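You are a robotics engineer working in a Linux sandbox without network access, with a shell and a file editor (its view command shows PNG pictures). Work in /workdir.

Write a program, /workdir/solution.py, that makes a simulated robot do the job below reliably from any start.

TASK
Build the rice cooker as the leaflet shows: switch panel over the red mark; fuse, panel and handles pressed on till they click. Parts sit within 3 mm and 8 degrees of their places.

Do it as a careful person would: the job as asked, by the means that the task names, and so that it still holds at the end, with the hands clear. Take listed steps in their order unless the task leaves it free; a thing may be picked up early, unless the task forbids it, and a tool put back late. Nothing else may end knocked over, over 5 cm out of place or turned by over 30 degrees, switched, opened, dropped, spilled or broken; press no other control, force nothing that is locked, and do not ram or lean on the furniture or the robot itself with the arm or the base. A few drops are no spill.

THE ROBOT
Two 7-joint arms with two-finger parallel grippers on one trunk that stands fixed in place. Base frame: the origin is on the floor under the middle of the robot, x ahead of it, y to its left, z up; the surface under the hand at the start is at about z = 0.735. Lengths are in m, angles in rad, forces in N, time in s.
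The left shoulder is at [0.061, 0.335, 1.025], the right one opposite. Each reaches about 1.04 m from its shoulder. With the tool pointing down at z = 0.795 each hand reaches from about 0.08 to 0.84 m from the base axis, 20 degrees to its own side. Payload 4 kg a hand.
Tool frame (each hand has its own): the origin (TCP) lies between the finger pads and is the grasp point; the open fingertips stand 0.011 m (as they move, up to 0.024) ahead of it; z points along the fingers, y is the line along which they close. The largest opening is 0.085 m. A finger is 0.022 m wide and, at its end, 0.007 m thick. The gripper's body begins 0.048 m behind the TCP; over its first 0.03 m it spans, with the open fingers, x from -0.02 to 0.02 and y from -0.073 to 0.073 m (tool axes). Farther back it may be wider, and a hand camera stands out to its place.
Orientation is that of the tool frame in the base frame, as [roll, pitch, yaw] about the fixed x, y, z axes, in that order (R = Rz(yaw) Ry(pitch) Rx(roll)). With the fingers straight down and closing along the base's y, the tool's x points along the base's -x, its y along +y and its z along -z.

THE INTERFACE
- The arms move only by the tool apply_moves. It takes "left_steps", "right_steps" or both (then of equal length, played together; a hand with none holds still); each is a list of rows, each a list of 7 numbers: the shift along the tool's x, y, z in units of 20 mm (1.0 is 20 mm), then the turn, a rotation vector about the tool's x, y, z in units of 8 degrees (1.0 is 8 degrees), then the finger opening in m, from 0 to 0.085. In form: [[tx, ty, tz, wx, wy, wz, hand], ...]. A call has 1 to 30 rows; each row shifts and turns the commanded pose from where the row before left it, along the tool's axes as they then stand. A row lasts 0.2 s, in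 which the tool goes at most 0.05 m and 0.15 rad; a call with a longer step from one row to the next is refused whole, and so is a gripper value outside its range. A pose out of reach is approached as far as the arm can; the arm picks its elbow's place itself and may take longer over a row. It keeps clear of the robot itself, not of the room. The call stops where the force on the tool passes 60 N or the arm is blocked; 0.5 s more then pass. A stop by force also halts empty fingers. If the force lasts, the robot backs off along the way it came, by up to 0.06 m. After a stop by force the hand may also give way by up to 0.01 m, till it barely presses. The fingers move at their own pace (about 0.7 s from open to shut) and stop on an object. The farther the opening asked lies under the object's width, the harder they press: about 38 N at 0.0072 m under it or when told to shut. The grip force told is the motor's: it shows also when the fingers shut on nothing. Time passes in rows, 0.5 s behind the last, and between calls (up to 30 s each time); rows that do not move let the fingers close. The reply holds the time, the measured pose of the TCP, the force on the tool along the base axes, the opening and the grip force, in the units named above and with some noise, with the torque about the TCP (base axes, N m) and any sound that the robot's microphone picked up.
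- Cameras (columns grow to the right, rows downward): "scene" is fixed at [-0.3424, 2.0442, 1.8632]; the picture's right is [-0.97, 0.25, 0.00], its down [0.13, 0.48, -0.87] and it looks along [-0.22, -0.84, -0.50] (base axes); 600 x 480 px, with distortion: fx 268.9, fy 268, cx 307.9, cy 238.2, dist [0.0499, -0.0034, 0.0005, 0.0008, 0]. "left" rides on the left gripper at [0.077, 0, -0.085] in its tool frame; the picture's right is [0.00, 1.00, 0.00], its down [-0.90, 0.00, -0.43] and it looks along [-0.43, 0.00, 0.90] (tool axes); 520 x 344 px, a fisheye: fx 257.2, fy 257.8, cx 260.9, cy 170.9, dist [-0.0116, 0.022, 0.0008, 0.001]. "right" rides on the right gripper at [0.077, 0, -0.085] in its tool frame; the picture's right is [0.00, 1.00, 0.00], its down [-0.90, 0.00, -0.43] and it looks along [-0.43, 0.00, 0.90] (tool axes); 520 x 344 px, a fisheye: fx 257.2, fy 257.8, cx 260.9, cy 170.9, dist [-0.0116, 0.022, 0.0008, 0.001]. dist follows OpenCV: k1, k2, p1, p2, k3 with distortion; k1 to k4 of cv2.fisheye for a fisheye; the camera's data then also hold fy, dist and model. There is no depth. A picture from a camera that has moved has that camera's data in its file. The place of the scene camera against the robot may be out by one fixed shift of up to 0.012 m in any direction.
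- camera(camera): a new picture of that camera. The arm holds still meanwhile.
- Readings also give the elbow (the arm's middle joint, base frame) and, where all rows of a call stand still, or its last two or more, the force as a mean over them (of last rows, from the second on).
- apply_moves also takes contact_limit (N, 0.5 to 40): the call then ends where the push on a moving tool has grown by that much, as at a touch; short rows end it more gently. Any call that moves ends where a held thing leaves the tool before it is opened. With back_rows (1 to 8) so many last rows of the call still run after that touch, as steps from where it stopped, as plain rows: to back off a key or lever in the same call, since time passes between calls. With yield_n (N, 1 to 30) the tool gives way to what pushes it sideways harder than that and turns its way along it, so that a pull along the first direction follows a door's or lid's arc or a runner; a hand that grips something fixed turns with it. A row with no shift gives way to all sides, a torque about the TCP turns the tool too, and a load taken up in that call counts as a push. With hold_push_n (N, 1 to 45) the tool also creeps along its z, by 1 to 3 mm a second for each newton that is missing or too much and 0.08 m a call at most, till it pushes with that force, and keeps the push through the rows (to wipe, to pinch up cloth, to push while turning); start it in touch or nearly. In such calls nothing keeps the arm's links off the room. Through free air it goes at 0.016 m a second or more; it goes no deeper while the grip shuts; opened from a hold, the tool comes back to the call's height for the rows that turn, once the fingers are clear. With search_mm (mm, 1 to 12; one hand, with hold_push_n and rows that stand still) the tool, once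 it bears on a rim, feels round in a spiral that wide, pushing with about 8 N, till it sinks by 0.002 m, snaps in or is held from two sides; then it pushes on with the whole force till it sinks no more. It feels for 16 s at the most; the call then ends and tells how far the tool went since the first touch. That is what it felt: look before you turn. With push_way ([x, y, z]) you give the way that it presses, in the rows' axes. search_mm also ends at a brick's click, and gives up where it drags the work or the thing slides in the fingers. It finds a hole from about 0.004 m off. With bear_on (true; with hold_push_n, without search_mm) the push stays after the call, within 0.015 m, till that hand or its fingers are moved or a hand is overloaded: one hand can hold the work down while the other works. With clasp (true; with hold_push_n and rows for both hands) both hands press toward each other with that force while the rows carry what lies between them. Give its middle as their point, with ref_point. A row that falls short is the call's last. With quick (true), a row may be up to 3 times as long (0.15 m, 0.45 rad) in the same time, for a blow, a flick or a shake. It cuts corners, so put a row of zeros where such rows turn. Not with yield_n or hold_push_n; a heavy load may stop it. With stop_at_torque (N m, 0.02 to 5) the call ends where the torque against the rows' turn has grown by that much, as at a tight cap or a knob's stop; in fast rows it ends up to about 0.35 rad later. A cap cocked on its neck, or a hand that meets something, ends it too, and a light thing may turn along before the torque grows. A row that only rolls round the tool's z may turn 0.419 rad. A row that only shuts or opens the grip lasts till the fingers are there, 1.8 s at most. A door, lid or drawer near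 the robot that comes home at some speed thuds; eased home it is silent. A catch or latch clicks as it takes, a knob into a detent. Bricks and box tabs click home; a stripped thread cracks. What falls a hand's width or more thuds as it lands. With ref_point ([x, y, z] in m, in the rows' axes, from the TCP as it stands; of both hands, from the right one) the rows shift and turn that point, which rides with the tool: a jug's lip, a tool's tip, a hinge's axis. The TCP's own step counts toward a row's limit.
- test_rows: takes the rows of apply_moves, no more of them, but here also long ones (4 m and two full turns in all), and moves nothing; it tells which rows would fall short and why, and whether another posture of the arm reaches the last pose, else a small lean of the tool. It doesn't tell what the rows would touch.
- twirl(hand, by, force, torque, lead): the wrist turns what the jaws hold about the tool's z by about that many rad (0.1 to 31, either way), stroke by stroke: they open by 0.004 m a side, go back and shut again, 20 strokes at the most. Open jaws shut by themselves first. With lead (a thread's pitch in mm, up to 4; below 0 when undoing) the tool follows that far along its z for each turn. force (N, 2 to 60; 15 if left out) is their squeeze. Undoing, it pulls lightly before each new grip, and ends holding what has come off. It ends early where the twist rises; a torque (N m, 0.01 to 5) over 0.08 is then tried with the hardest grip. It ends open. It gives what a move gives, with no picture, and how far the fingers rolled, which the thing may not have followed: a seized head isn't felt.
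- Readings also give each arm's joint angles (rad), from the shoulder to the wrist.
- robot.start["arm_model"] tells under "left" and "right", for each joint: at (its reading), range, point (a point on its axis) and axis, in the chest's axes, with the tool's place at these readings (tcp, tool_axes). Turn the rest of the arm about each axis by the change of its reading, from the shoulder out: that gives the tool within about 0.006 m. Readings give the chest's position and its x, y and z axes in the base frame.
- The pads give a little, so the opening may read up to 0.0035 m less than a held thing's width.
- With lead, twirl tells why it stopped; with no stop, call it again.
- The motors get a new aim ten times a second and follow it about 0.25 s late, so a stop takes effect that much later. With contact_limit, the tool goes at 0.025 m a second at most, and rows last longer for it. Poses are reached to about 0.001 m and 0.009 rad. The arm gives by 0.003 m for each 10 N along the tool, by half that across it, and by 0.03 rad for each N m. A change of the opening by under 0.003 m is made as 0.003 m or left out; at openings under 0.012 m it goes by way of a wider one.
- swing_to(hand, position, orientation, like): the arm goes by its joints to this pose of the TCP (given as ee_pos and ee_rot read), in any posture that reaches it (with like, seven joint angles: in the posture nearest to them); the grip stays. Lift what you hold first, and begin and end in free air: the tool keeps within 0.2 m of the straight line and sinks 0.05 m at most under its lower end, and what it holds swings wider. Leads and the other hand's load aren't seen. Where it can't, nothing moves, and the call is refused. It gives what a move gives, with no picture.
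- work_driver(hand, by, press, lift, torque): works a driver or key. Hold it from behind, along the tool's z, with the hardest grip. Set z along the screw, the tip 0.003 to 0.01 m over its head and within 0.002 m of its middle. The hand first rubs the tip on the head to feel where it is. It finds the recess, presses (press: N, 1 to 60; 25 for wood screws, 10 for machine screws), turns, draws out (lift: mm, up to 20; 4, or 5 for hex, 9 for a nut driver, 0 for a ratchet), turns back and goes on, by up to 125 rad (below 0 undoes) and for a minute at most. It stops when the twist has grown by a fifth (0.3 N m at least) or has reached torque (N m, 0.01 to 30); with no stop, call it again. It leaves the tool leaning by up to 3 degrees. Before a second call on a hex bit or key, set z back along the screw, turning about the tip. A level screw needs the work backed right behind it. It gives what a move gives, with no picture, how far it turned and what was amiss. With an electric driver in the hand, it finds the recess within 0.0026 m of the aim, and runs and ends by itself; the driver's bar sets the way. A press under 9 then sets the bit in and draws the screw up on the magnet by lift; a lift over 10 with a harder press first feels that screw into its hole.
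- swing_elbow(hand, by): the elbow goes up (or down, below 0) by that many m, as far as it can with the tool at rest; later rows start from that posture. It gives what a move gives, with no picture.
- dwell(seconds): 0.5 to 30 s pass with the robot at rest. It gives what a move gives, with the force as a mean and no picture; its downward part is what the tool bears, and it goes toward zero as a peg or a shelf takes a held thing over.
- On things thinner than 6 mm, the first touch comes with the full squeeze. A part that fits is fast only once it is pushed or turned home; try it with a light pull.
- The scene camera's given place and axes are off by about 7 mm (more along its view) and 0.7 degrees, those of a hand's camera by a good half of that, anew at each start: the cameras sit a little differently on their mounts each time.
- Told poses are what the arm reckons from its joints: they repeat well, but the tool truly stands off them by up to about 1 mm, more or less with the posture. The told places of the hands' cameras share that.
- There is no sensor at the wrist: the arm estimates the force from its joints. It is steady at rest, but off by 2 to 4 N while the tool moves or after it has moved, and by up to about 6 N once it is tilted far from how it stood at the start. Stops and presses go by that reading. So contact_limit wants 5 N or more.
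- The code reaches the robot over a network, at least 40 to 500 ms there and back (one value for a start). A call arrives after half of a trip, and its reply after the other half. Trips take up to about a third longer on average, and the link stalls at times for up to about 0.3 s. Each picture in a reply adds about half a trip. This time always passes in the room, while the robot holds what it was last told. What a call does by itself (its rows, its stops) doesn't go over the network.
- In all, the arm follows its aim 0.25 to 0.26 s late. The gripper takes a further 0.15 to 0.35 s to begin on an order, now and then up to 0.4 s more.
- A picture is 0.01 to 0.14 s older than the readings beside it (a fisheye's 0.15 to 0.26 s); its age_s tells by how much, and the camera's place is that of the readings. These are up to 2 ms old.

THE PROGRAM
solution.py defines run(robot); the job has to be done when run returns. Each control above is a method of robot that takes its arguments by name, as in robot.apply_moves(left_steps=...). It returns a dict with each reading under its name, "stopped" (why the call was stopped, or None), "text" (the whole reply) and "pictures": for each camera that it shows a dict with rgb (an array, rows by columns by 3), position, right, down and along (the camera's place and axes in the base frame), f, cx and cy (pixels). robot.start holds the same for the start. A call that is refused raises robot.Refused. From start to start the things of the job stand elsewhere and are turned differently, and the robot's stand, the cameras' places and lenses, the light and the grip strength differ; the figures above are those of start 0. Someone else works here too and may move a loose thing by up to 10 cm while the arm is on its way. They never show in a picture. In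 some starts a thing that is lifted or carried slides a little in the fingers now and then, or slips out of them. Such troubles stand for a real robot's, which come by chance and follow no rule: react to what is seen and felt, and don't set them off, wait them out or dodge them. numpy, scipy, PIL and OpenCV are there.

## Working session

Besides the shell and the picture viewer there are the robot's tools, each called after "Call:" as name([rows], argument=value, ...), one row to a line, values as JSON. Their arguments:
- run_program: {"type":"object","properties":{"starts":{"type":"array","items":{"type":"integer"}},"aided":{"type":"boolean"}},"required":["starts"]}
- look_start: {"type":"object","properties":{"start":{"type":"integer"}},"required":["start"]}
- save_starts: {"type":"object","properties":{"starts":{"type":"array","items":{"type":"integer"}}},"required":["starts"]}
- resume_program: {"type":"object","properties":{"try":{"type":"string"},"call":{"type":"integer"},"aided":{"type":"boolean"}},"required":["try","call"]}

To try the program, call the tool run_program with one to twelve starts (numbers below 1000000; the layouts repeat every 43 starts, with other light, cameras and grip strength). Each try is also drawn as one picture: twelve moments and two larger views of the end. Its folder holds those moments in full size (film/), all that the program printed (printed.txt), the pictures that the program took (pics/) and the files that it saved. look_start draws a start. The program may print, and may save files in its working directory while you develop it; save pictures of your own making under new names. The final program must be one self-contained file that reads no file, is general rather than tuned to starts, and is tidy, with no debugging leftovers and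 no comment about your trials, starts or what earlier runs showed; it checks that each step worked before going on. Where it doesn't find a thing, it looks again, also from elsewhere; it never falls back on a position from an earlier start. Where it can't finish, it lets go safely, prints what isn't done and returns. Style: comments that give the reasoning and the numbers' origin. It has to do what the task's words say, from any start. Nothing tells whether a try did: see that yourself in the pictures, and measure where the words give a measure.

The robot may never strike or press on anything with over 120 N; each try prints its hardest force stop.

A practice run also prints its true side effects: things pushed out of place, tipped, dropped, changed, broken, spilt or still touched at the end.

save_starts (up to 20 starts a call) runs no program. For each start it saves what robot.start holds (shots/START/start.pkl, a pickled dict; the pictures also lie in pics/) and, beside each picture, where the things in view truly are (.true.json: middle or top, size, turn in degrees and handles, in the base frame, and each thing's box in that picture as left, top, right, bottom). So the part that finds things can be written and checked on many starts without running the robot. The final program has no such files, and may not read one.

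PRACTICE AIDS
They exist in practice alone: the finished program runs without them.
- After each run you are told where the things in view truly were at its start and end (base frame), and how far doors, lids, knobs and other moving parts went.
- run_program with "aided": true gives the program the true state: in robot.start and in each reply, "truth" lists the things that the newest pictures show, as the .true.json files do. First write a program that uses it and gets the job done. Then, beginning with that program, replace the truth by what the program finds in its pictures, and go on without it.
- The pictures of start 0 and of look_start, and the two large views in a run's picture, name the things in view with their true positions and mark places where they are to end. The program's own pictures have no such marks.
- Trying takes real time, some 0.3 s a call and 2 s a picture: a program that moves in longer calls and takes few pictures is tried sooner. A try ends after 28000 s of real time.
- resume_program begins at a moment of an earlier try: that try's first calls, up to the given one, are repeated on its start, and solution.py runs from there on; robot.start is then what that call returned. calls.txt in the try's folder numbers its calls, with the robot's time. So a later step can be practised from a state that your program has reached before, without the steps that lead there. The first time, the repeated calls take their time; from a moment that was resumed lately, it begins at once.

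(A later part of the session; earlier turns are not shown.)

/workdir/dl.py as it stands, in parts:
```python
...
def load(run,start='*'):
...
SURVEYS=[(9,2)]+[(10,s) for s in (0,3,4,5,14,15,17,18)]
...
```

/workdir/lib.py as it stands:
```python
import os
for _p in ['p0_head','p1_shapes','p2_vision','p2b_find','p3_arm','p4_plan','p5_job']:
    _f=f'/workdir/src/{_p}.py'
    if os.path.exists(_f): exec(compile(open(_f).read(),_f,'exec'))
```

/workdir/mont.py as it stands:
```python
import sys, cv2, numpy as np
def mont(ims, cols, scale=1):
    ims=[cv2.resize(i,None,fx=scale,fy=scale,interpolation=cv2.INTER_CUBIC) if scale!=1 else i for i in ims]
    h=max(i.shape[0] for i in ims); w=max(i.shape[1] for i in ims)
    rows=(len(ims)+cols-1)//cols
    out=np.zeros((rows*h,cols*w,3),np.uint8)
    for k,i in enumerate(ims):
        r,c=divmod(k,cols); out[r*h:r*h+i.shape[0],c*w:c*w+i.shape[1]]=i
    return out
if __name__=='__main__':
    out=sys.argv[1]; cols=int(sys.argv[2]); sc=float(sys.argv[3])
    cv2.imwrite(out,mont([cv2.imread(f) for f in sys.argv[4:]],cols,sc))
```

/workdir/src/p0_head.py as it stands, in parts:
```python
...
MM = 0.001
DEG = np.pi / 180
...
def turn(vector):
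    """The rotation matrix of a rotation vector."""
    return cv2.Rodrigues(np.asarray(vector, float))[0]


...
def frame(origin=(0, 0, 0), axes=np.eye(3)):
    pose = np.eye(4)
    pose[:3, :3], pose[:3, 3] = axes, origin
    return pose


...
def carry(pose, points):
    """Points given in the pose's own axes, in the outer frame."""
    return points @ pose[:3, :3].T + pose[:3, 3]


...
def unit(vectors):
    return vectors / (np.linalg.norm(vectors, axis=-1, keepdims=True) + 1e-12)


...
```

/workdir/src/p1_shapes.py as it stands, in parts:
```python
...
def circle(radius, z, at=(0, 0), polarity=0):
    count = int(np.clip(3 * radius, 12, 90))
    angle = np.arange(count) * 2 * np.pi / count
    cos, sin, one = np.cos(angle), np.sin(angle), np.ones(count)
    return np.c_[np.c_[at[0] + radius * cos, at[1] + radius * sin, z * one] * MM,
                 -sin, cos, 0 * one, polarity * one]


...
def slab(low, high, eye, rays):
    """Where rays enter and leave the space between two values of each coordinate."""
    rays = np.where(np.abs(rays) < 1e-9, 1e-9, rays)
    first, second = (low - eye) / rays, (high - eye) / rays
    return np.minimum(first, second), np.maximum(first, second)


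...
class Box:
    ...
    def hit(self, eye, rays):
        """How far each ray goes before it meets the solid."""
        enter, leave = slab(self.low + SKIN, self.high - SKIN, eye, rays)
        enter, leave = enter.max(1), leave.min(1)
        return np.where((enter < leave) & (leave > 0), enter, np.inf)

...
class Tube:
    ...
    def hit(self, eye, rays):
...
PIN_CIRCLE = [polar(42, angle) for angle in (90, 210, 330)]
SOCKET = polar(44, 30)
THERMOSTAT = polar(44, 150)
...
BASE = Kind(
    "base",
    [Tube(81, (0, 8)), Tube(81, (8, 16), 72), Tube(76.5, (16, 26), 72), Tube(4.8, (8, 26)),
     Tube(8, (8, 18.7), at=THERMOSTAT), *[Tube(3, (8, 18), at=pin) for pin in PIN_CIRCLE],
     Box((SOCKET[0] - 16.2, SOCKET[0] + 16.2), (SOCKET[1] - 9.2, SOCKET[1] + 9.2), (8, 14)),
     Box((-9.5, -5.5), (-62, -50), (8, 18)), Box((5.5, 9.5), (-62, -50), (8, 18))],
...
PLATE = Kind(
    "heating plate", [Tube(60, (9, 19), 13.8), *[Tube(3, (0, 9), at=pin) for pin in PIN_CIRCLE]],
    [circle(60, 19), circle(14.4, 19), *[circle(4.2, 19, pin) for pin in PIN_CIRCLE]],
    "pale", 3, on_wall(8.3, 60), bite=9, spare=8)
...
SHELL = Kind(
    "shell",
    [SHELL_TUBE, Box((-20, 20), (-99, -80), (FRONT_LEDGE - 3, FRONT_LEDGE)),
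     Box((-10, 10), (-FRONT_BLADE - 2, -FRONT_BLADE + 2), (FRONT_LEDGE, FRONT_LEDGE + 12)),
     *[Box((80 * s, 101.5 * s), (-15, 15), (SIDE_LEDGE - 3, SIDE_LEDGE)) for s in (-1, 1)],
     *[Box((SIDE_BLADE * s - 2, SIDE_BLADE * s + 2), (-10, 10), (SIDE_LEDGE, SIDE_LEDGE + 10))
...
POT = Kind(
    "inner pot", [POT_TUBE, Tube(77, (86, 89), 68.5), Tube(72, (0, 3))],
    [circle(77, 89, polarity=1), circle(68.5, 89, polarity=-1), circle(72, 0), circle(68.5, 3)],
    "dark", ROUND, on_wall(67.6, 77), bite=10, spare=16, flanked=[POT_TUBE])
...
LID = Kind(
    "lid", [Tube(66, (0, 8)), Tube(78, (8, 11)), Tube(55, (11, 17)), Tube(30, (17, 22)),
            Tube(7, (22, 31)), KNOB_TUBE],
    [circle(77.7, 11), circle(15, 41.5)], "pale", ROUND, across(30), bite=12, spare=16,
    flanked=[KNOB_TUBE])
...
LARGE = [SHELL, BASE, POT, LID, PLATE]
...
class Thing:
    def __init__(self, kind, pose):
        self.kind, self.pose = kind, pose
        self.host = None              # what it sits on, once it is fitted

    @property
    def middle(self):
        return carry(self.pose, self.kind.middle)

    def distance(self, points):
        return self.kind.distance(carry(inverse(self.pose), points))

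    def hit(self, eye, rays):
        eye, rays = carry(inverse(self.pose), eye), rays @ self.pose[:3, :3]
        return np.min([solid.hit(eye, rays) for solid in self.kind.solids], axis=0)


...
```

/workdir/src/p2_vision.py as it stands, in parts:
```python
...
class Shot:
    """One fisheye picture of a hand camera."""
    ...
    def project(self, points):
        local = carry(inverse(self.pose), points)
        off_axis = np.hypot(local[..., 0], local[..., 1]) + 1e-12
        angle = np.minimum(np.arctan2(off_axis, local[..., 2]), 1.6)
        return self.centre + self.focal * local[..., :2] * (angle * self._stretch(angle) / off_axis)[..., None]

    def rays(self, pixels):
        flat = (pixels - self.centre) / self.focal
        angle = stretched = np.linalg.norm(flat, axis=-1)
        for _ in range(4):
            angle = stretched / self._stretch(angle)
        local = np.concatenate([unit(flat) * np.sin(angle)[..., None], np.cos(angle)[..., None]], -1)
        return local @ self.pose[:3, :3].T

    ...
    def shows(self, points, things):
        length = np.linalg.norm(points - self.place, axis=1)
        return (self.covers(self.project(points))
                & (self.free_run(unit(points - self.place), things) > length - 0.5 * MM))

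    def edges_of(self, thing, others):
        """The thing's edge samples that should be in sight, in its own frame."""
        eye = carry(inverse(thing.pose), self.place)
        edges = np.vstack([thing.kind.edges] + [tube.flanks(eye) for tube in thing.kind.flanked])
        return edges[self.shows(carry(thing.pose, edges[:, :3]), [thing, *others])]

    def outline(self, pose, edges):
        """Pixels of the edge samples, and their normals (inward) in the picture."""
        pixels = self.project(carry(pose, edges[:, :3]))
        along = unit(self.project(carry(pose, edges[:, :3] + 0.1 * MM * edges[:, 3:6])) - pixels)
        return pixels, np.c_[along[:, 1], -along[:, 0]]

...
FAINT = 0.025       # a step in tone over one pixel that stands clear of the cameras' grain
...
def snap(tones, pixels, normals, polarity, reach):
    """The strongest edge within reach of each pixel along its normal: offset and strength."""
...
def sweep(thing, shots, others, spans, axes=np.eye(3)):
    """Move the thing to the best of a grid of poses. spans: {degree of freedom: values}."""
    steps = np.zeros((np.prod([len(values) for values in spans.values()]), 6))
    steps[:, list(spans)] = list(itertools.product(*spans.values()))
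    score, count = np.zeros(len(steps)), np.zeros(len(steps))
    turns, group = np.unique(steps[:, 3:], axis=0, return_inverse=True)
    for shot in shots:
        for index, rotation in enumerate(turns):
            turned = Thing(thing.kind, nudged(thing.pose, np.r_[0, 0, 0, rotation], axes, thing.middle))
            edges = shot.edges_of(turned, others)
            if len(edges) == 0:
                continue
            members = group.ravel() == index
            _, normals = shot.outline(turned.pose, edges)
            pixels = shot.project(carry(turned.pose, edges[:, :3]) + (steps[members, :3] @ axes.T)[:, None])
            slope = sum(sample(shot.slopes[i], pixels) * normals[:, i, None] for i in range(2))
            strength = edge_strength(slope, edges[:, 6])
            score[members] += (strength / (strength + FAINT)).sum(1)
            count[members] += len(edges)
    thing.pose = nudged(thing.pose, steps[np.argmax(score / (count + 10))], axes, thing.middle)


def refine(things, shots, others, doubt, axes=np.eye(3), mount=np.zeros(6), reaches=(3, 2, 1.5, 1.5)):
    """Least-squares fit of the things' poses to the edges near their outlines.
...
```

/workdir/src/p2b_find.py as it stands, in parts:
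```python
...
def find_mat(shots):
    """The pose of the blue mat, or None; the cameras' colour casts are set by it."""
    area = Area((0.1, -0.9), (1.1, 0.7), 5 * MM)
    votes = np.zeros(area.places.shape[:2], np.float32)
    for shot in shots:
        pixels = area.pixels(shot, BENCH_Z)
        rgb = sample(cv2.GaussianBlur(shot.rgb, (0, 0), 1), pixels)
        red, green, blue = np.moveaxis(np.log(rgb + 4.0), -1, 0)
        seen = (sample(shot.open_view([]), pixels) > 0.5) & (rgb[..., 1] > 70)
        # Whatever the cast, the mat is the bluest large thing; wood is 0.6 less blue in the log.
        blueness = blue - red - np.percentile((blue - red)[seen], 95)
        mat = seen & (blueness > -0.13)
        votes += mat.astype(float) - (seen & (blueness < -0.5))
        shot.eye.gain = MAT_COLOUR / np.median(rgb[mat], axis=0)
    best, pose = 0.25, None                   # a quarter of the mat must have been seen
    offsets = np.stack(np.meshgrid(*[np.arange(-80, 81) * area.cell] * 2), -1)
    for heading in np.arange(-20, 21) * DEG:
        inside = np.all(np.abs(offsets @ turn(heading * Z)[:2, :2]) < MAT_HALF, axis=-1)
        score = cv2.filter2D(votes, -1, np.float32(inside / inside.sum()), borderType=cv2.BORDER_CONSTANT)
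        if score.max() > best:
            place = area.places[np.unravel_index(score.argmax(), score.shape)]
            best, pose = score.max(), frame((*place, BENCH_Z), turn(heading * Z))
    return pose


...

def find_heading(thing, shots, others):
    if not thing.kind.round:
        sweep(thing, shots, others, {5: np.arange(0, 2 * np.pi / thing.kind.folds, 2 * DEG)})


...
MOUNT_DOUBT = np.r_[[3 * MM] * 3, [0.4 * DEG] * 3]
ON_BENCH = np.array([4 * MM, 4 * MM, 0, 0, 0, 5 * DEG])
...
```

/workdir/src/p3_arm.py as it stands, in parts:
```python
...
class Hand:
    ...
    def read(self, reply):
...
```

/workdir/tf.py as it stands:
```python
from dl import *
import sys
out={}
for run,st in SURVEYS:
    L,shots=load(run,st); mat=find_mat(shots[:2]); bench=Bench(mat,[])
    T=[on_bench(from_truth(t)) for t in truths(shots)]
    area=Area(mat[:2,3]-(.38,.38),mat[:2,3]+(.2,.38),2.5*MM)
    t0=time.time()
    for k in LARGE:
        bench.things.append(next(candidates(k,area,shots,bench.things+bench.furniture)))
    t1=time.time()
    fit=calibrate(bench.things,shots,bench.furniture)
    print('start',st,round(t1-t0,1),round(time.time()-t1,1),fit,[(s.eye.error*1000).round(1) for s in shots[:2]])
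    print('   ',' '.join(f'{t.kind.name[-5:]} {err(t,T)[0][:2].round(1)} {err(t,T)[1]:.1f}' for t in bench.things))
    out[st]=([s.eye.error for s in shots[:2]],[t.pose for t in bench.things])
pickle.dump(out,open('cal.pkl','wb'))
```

```bash
cd /workdir && python - <<'EOF'
p='/workdir/src/p2_vision.py'
s=open(p).read()
s=s.replace('''    score, count = np.zeros(len(steps)), np.zeros(len(steps))
''','''    score = np.zeros(len(steps))
''').replace('''            score[members] += (strength / (strength + FAINT)).sum(1)
            count[members] += len(edges)
''','''            # A blank surface scores about 0.25, and so must an edge that is out of sight.
            score[members] += (strength / (strength + FAINT) - 0.25).sum(1)
''').replace('np.argmax(score / (count + 10))','score.argmax()')
s=s.replace('''    @property
    def pose(self):
        return self.told @ frame(self.eye.error[:3], turn(self.eye.error[3:]))
''','''    @property
    def pose(self):
        return self.told @ frame(self.eye.error[:3], turn(self.eye.error[3:]))
''')
open(p,'w').write(s)
p='/workdir/src/p1_shapes.py'
s=open(p).read()
s=s.replace('''        return np.min([solid.hit(eye, rays) for solid in self.kind.solids], axis=0)
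''','''        enter, leave = slab(self.kind.low, self.kind.high, eye, rays)
        near, length = enter.max(1) < leave.min(1), np.full(len(rays), np.inf)
        if near.any():
            length[near] = np.min([solid.hit(eye, rays[near]) for solid in self.kind.solids], axis=0)
        return length
''')
open(p,'w').write(s)
p='/workdir/src/p2b_find.py'
s=open(p).read()
s=s.replace('''def find_heading(thing, shots, others):
    if not thing.kind.round:
        sweep(thing, shots, others, {5: np.arange(0, 2 * np.pi / thing.kind.folds, 2 * DEG)})
''','''def nearest(shots, thing, count):
    """The pictures that show the thing best."""
    points = carry(thing.pose, thing.kind.core)
    return sorted(shots, key=lambda shot: -shot.shows(points, []).mean()
                  / np.linalg.norm(shot.place - thing.middle) ** 2)[:count]


def find_heading(thing, shots, others):
    if not thing.kind.round:
        sweep(thing, nearest(shots, thing, 4), others,
              {5: np.arange(0, 2 * np.pi / thing.kind.folds, 3 * DEG)})
''')
open(p,'w').write(s)
EOF
cat >> dl.py <<'EOF'
def old(run,eyes):
    log,_=pickle.load(open(f'/workdir/runs/{run:03d}_start0/log.pkl','rb'));out=[]
    for name,cam,pic,rd,tr in log:
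        s=Shot(pic,eyes[cam],rd[cam+'_opening']);s.name=name;s.side=cam;s.truth=tr;out.append(s)
    return out
def crop(shot,things,centre,half=70,scale=4,others=None,gamma=1,dots=True):
    c=shot.project(np.array(centre)); x0,y0=int(c[0])-half,int(c[1])-half
    M=np.array([[scale,0,-scale*x0+(scale-1)/2],[0,scale,-scale*y0+(scale-1)/2]],float)
    im=cv2.warpAffine((255*(shot.rgb[...,::-1]/255)**gamma).astype(np.uint8),M,(2*half*scale,)*2,flags=cv2.INTER_CUBIC)
    for t in things if dots else []:
        e=shot.edges_of(t,[o for o in (others or things) if o is not t])
        if len(e):
            for p in shot.project(carry(t.pose,e[:,:3])):
                cv2.circle(im,tuple(np.round((M@[*p,1])*16).astype(int)),14,(0,255,0),-1,cv2.LINE_AA,4)
    return im
EOF
cat > tg.py <<'EOF'
from dl import *
L,shots=load(10,0); cal=pickle.load(open('cal.pkl','rb'))[0]
eyes={'left':shots[0].eye,'right':shots[1].eye}
for s,e in zip(shots,cal[0]): s.eye.error=e
T=[Thing(k,p) for k,p in zip(LARGE,cal[1])]
O=old(5,eyes)
use=shots+O[:27]+O[29:]
t0=time.time()
print(refine([T[i] for i in (0,1,3,4)],use,[T[2]],ON_BENCH,mount=MOUNT_DOUBT,reaches=(3,2,1.5,1.5)),time.time()-t0,[e.error*1000 for e in eyes.values()])
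pickle.dump(([e.error for e in eyes.values()],[t.pose for t in T]),open('cal0.pkl','wb'))
ims=[crop(O[i],T,T[4].middle,100,3) for i in (29,30,31)]+[crop(O[i],T,T[2].middle,100,3,gamma=.6) for i in (27,28)]+[crop(O[26],T,T[3].middle,100,3)]
cv2.imwrite('v/a.png',mont(ims,3))
EOF
python tg.py; python tf.py | cut -c1-170
```

```text
Fit(share=np.float64(0.7930691839523041), count=16102) 1.795032024383545 [array([-1.7834,  0.0677, -5.3743, -4.8583,  5.8022,  2.2605]), array([ 1.4241,  0.0252,  2.8381, -2.8024,  2.8491,  2.6376])]
start 2 1.0 6.1 Fit(share=np.float64(0.7655975098118826), count=7389) [array([-1.2, -1.3,  3.8, -3.1,  3.1, -3.2]), array([ 0.3, -1.4,  4. , -8.2, -1.8, -3.7])]
    shell [-0.1 -0.1] 0.4 base [ 0.9 -0.3] 0.0 r pot [-0.2  1.3] 0.1 lid [2.3 0.9] 2.1 plate [-0.1 -0.9] 0.1
start 0 1.1 6.2 Fit(share=np.float64(0.8173387096774194), count=7440) [array([-1.5,  0.6, -5.8, -3.5,  5.1,  2.3]), array([ 1.7,  0.9,  2.5, -1.1,  2.4,  2.2])]
    shell [0.5 1.8] 0.4 base [1.2 0.5] 0.4 r pot [0.1 0.7] 0.1 lid [1.  0.5] 6.9 plate [-0.5  0.9] 0.1
start 3 1.1 6.1 Fit(share=np.float64(0.6864929980424634), count=6641) [array([ 0.9,  1.2,  2.8,  1.8, -0.7,  2.5]), array([ 0.5,  7.1,  0.2, -4.5, -4.8,  1.4])]
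    shell [2.1 1. ] 0.1 base [1.1 0.9] 0.7 r pot [-1.2 -0.5] 1.1 lid [-0.6  0.4] 0.2 plate [0.2 2. ] 0.1
start 4 1.1 6.1 Fit(share=np.float64(0.7991797482675718), count=7071) [array([ 2.8,  4.2,  0.5, -5.3, -3.5, -3.3]), array([-6.4,  5. , -0.7, -0.7, -3.9,  4.9])]
    shell [0.8 2. ] 0.1 base [0.9 0.5] 0.2 r pot [-0.   0.6] 4.9 lid [0.5 0.9] 4.8 plate [0.2 2.5] 0.6
start 5 1.0 6.1 Fit(share=np.float64(0.7450449165834878), count=7013) [array([-3.2, -2.2,  1.2, -4.7, -0.8, -4.8]), array([ 4.3,  2.6,  4.3,  2.3,  2.5, -2.8])]
    shell [-1.1  1.5] 0.7 base [-1.3  1.1] 0.3 r pot [-1.  2.] 1.0 lid [0.7 1.5] 2.1 plate [-2.8  0.4] 0.2
start 14 1.1 5.8 Fit(share=np.float64(0.7926116103266296), count=7011) [array([-0.2,  1.6,  5.2, -7.3,  0.3, 15.6]), array([ 0.9,  8.3, -0.1,  0.2,  3.6, -2.7])]
    shell [0.6 1.5] 0.1 base [1.3 0.7] 0.0 r pot [-0.4 -0.1] 0.0 lid [-0.1 -0.3] 4.2 plate [0.6 1.5] 0.2
start 15 1.0 6.0 Fit(share=np.float64(0.8133907363420427), count=6736) [array([  2.5,   4.4,  -3. , -10.7,  -4. ,  -1.8]), array([-0.8,  1.1, -0.2,  4. ,  4. ,  5.1])]
    shell [-0.   1.8] 0.2 base [0.3 1.2] 0.2 r pot [-0.4  0.9] 0.1 lid [1.2 0.4] 3.9 plate [-0.   0.9] 0.4
start 17 1.0 6.1 Fit(share=np.float64(0.7885553748336537), count=6763) [array([-1.5,  4.3,  0.4, -6.4,  5.8, -3.1]), array([-4.8,  0.5, -2.6, -3.3, -0.8,  1.7])]
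    shell [ 2.  -0.7] 0.0 base [ 1.9 -0.5] 0.5 r pot [-0.2 -0.7] 6.9 lid [ 0.6 -0.4] 5.9 plate [ 1.6 -0.6] 0.3
start 18 1.0 6.4 Fit(share=np.float64(0.7636089400795283), count=7293) [array([ 0.4,  1.6,  2.9, -3.2,  1.2, -1.2]), array([-3.1,  1. , -4.3,  0.7,  7.4, -0.2])]
    shell [-0.3  1.8] 0.4 base [0.5 0.8] 0.6 r pot [-0.1  1. ] 0.1 lid [0.5 0.8] 6.2 plate [-3.2  1.4] 0.1
```

View /workdir/v/a.png

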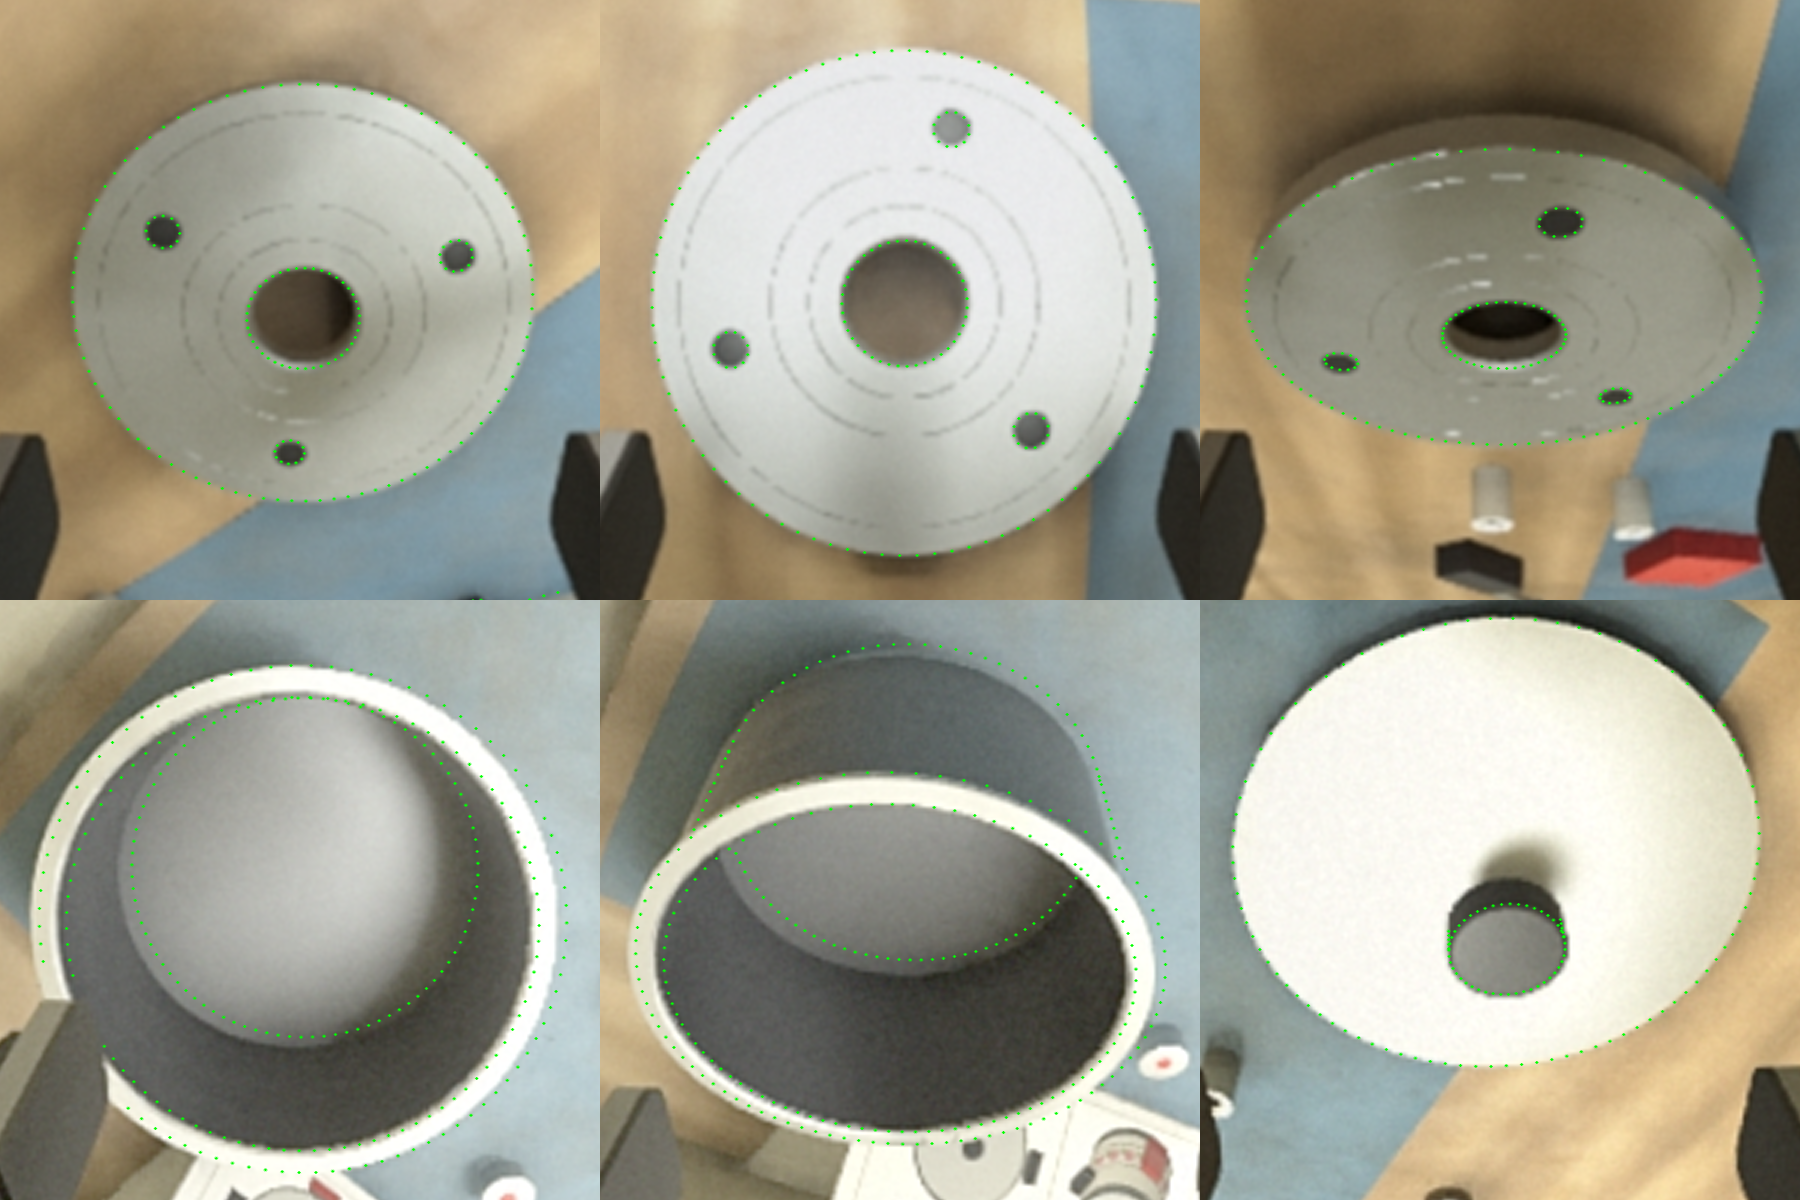

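```bash
cd /workdir && cat > tg.py <<'EOF'
from dl import *
L,shots=load(10,0); cal=pickle.load(open('cal0.pkl','rb'))
eyes={'left':shots[0].eye,'right':shots[1].eye}
for s,e in zip(shots,cal[0]): s.eye.error=e
T=[Thing(k,p) for k,p in zip(LARGE,cal[1])]
O=old(5,eyes)+old(6,eyes)[2:7]
sh=T[0]
ims=[]
for name,loc in (('front',(0,-90,12)),('+x',(93,0,72)),('-x',(-93,0,72))):
    p=carry(sh.pose,np.array(loc)*MM)
    c=[(np.linalg.norm(s.place-p),i) for i,s in enumerate(O) if s.shows(p[None]+[0,0,.008],[sh])[0]]
    for d,i in sorted(c)[:5]:
        t=Thing(SHELL,sh.pose); 
        if i>=36: refine([t],[O[i]],[],ON_BENCH,reaches=(8,6,4,2,1.5))
        im=crop(O[i],[t],p,40,5,gamma=.6); cv2.putText(im,f'{name} {i} {d:.2f}',(5,20),0,.6,(0,255,255),2); ims.append(im)
cv2.imwrite('v/a.png',mont(ims,5))
EOF
python tg.py
```

```text
(no output)
```

View /workdir/v/a.png

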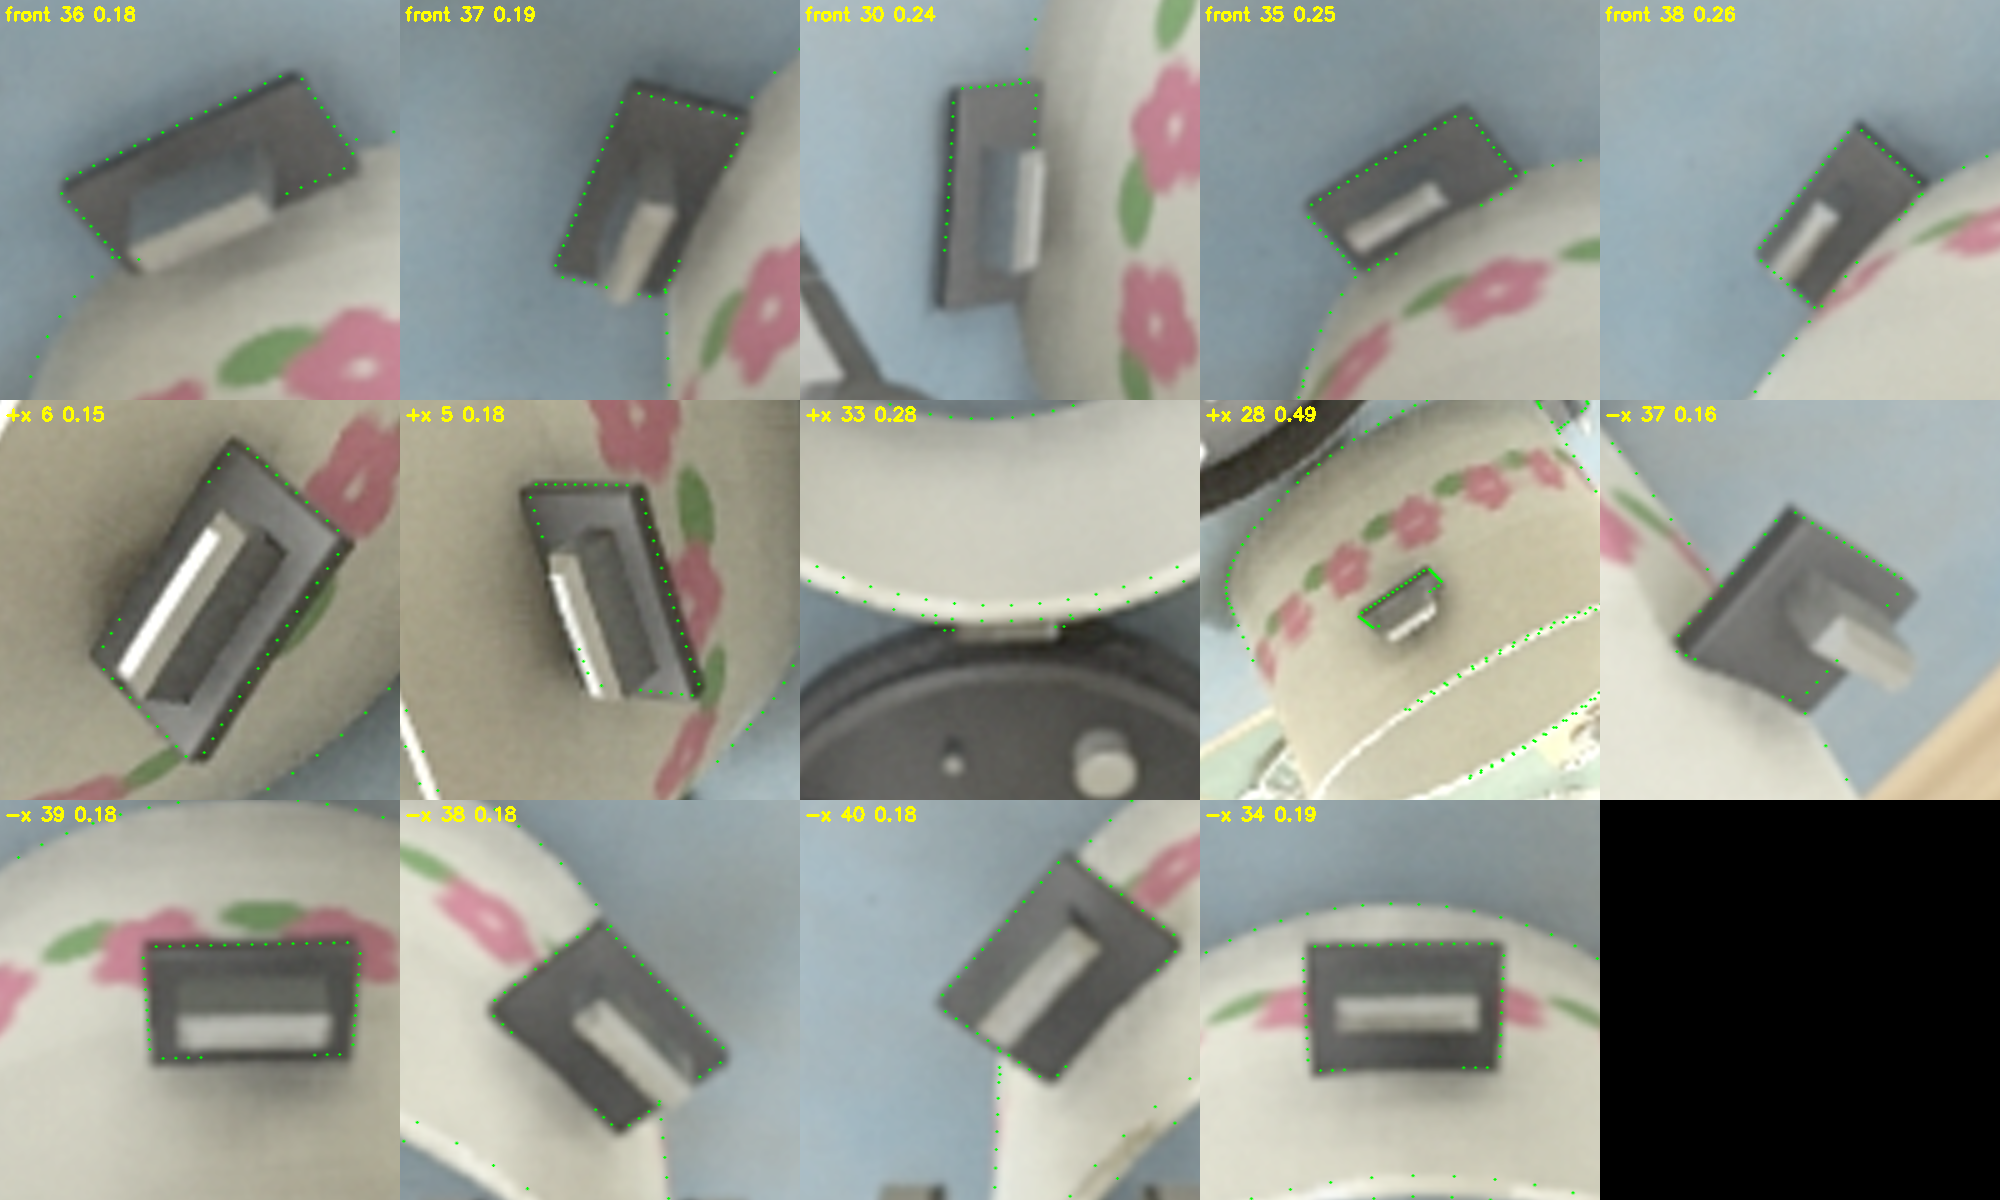

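```bash
cd /workdir && cat > geo.py <<'EOF'
from dl import *
def fitgeo(fn,p0,pairs,names,reaches=(3,2,1.5,1.5)):
    p=np.array(p0,float)
    for reach in reaches:
        M=[];e=fn(*p)
        for shot,thing,others in pairs:
            pts=carry(thing.pose,e[:,:3]); 
            ok=shot.shows(pts+unit(shot.place-pts)*3*MM,[thing]+others)
            if ok.sum()<3: continue
            px,n=shot.outline(thing.pose,e[ok]); off,st=snap(shot.tones,px,n,e[ok,6],reach)
            M.append((shot,thing,ok,px+off[:,None]*n,n,st))
        def miss(p):
            e=fn(*p); return np.concatenate([((s.project(carry(t.pose,e[ok,:3]))-f)*n).sum(1) for s,t,ok,f,n,_ in M])
        st=np.concatenate([m[5] for m in M]); r=miss(p); J=np.array([(miss(p+d)-r)/1e-3 for d in np.eye(len(p))*1e-3]).T; c=np.zeros(len(p))
        for _ in range(6):
            w=st**2/(st**2+.05**2)/(1+((r+J@c)/(reach/3))**2); H=J.T*w@J+.01*np.eye(len(p)); c=-np.linalg.solve(H,J.T@(w*r))
        p=p+c
    print(' '.join(f'{n}={v:.2f}±{s:.2f}' for n,v,s in zip(names.split(),p,np.sqrt(np.diag(np.linalg.inv(H))))),'n',len(st),'share %.2f'%np.mean((np.abs(miss(p))<.8)&(st>FAINT)))
    return p
def fixed(pts,pol=0,n=8):
    out=[]
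    for i in range(len(pts)):
        a,b=np.array(pts[i-1])*MM,np.array(pts[i])*MM; sh=(np.arange(n)[:,None]+1)/(n+1)
        out.append(np.c_[a+sh*(b-a),np.tile([*unit(b-a),pol],(n,1))])
    return np.vstack(out)
def rect(x0,x1,y0,y1,z,pol=0): return fixed([(x0,y0,z),(x1,y0,z),(x1,y1,z),(x0,y1,z)],pol)
def circ(r,z,at=(0,0),pol=0,n=60):
    a=np.arange(n)*2*np.pi/n; return np.c_[(at[0]+r*np.cos(a))*MM,(at[1]+r*np.sin(a))*MM,np.full(n,z*MM),-np.sin(a),np.cos(a),0*a,pol+0*a]
def allpairs():
    P={k:[] for k in LARGE}; cal=pickle.load(open('cal.pkl','rb'))
    for run,st in SURVEYS:
        L,shots=load(run,st); c=cal[st] if st else pickle.load(open('cal0.pkl','rb'))
        for s,e in zip(shots,c[0]): s.eye.error=e
        T=[Thing(k,p) for k,p in zip(LARGE,c[1])]
        if st==0:
            eyes={'left':shots[0].eye,'right':shots[1].eye}; O=old(5,eyes); shots=shots+O[:27]+O[29:]
            for s in old(6,eyes)[2:7]:
                t=Thing(SHELL,T[0].pose); refine([t],[s],[],ON_BENCH,reaches=(8,6,4,2,1.5)); P[SHELL].append((s,t,[]))
        for t in T:
            for s in shots:
                if np.linalg.norm(s.place-t.middle)<.4: P[t.kind].append((s,t,[o for o in T if o is not t]))
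    return P
if __name__=='__main__':
    P=allpairs()
    S=P[SHELL]
    fitgeo(lambda r,z,l,t,o:rect(o-l,o+l,-r-t,-r+t,z,1),(90.5,19,10,2,0),S,'frontblade_r z halflen halfthick off')
    fitgeo(lambda r,z,l,t,o:rect(r-t,r+t,o-l,o+l,z,1),(94.5,78,10,2,0),S,'+xblade_r z halflen halfthick off')
    fitgeo(lambda r,z,l,t,o:rect(-r-t,-r+t,o-l,o+l,z,1),(94.5,78,10,2,0),S,'-xblade_r z halflen halfthick off')
    fitgeo(lambda r,z,l:rect(-l,l,-r,-80,z,-1)[:24],(99,7,20),S,'frontledge_r z half')
    fitgeo(lambda r,z,l:np.vstack([rect(80,r,-l,l,z,-1)[8:],rect(-r,-80,-l,l,z,-1)[np.r_[0:16,24:32]]]),(101.5,68,15),S,'sideledge_r z half')
    for r,z,pol in((81,100,1),(77.5,100,-1),(81,0,0),(77.5,0,0)): fitgeo(lambda r,z:circ(r,z,pol=pol),(r,z),S,'shell_r z')
    for r,z,pol in((77,89,1),(68.5,89,-1),(72,1,0),(68.5,6,0)): fitgeo(lambda r,z:circ(r,z,pol=pol),(r,z),P[POT],'pot_r z')
    for r,z,pol in((60,19,0),(60,9,0),(14.4,19,0)): fitgeo(lambda r,z:circ(r,z,pol=pol),(r,z),P[PLATE],'plate_r z')
    for r,z,pol in((77.7,11,0),(15,41.5,0)): fitgeo(lambda r,z:circ(r,z,pol=pol),(r,z),P[LID],'lid_r z')
    for r,z,pol in((72,26,-1),(72,8,1),(81,16,0),(81,0,-1),(76,26,0)): fitgeo(lambda r,z:circ(r,z,pol=pol),(r,z),P[BASE],'base_r z')
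    for at,r,z in[((0,0),3.6,26),(THERMOSTAT,8,18.7)]+[(p,2.2,18) for p in PIN_CIRCLE]: print(np.round(at,1),end=' ');fitgeo(lambda x,y,r,z:circ(r,z,(x,y),1,12),(*at,r,z),P[BASE],'x y r z')
    print(np.round(SOCKET,1),end=' ');fitgeo(lambda x,y,a,b,z:rect(x-a,x+a,y-b,y+b,z,1),(*SOCKET,16.2,9.2,14),P[BASE],'x y a b z')
EOF
python geo.py
```

```text
frontblade_r=91.75±0.06 z=20.79±0.12 halflen=9.77±0.07 halfthick=1.97±0.06 off=-0.30±0.07 n 1424 share 0.82
+xblade_r=95.01±0.07 z=79.06±0.14 halflen=10.08±0.07 halfthick=2.25±0.07 off=-0.59±0.09 n 1116 share 0.81
-xblade_r=94.64±0.08 z=77.85±0.16 halflen=10.14±0.10 halfthick=2.48±0.08 off=0.18±0.10 n 533 share 0.76
frontledge_r=99.74±0.10 z=5.33±0.13 half=20.85±0.09 n 1067 share 0.78
sideledge_r=102.01±0.08 z=68.02±0.10 half=15.45±0.06 n 1102 share 0.74
shell_r=81.00±0.04 z=100.31±0.07 n 1807 share 0.90
shell_r=76.88±0.04 z=99.25±0.07 n 1839 share 0.92
shell_r=80.79±0.08 z=0.66±0.16 n 999 share 0.87
shell_r=76.77±0.17 z=1.97±0.30 n 1010 share 0.90
pot_r=77.13±0.05 z=89.80±0.11 n 1179 share 0.82
pot_r=68.68±0.04 z=88.50±0.08 n 1260 share 0.90
pot_r=71.66±0.10 z=7.50±0.18 n 716 share 0.76
pot_r=69.38±0.27 z=10.53±0.38 n 706 share 0.80
plate_r=60.09±0.04 z=18.96±0.11 n 1307 share 0.98
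plate_r=60.71±0.08 z=10.79±0.19 n 628 share 0.72
plate_r=14.05±0.04 z=18.43±0.12 n 1456 share 0.84
lid_r=78.09±0.04 z=10.39±0.12 n 1732 share 0.92
lid_r=15.59±0.04 z=42.05±0.11 n 1695 share 0.80
base_r=71.96±0.03 z=25.59±0.07 n 3205 share 0.86
base_r=72.01±0.05 z=8.57±0.11 n 2653 share 0.75
base_r=81.09±0.03 z=15.39±0.08 n 2681 share 0.77
base_r=81.31±0.09 z=-0.29±0.22 n 769 share 0.51
base_r=76.56±0.04 z=23.79±0.08 n 3062 share 0.52
[0 0] x=0.02±0.08 y=-0.01±0.07 r=3.67±0.05 z=25.98±0.13 n 598 share 0.90
[-38.1  22. ] x=-38.27±0.08 y=21.93±0.07 r=8.09±0.05 z=18.78±0.15 n 654 share 0.93
[ 0. 42.] x=-0.05±0.07 y=42.00±0.07 r=2.27±0.05 z=17.87±0.13 n 600 share 0.93
[-36.4 -21. ] x=-36.46±0.08 y=-21.07±0.07 r=2.27±0.05 z=18.04±0.14 n 660 share 0.94
[ 36.4 -21. ] x=36.43±0.07 y=-21.08±0.07 r=2.28±0.05 z=17.95±0.12 n 624 share 0.92
[38.1 22. ] x=38.15±0.05 y=21.98±0.05 a=16.47±0.05 b=9.43±0.04 z=13.85±0.08 n 1728 share 0.89
```

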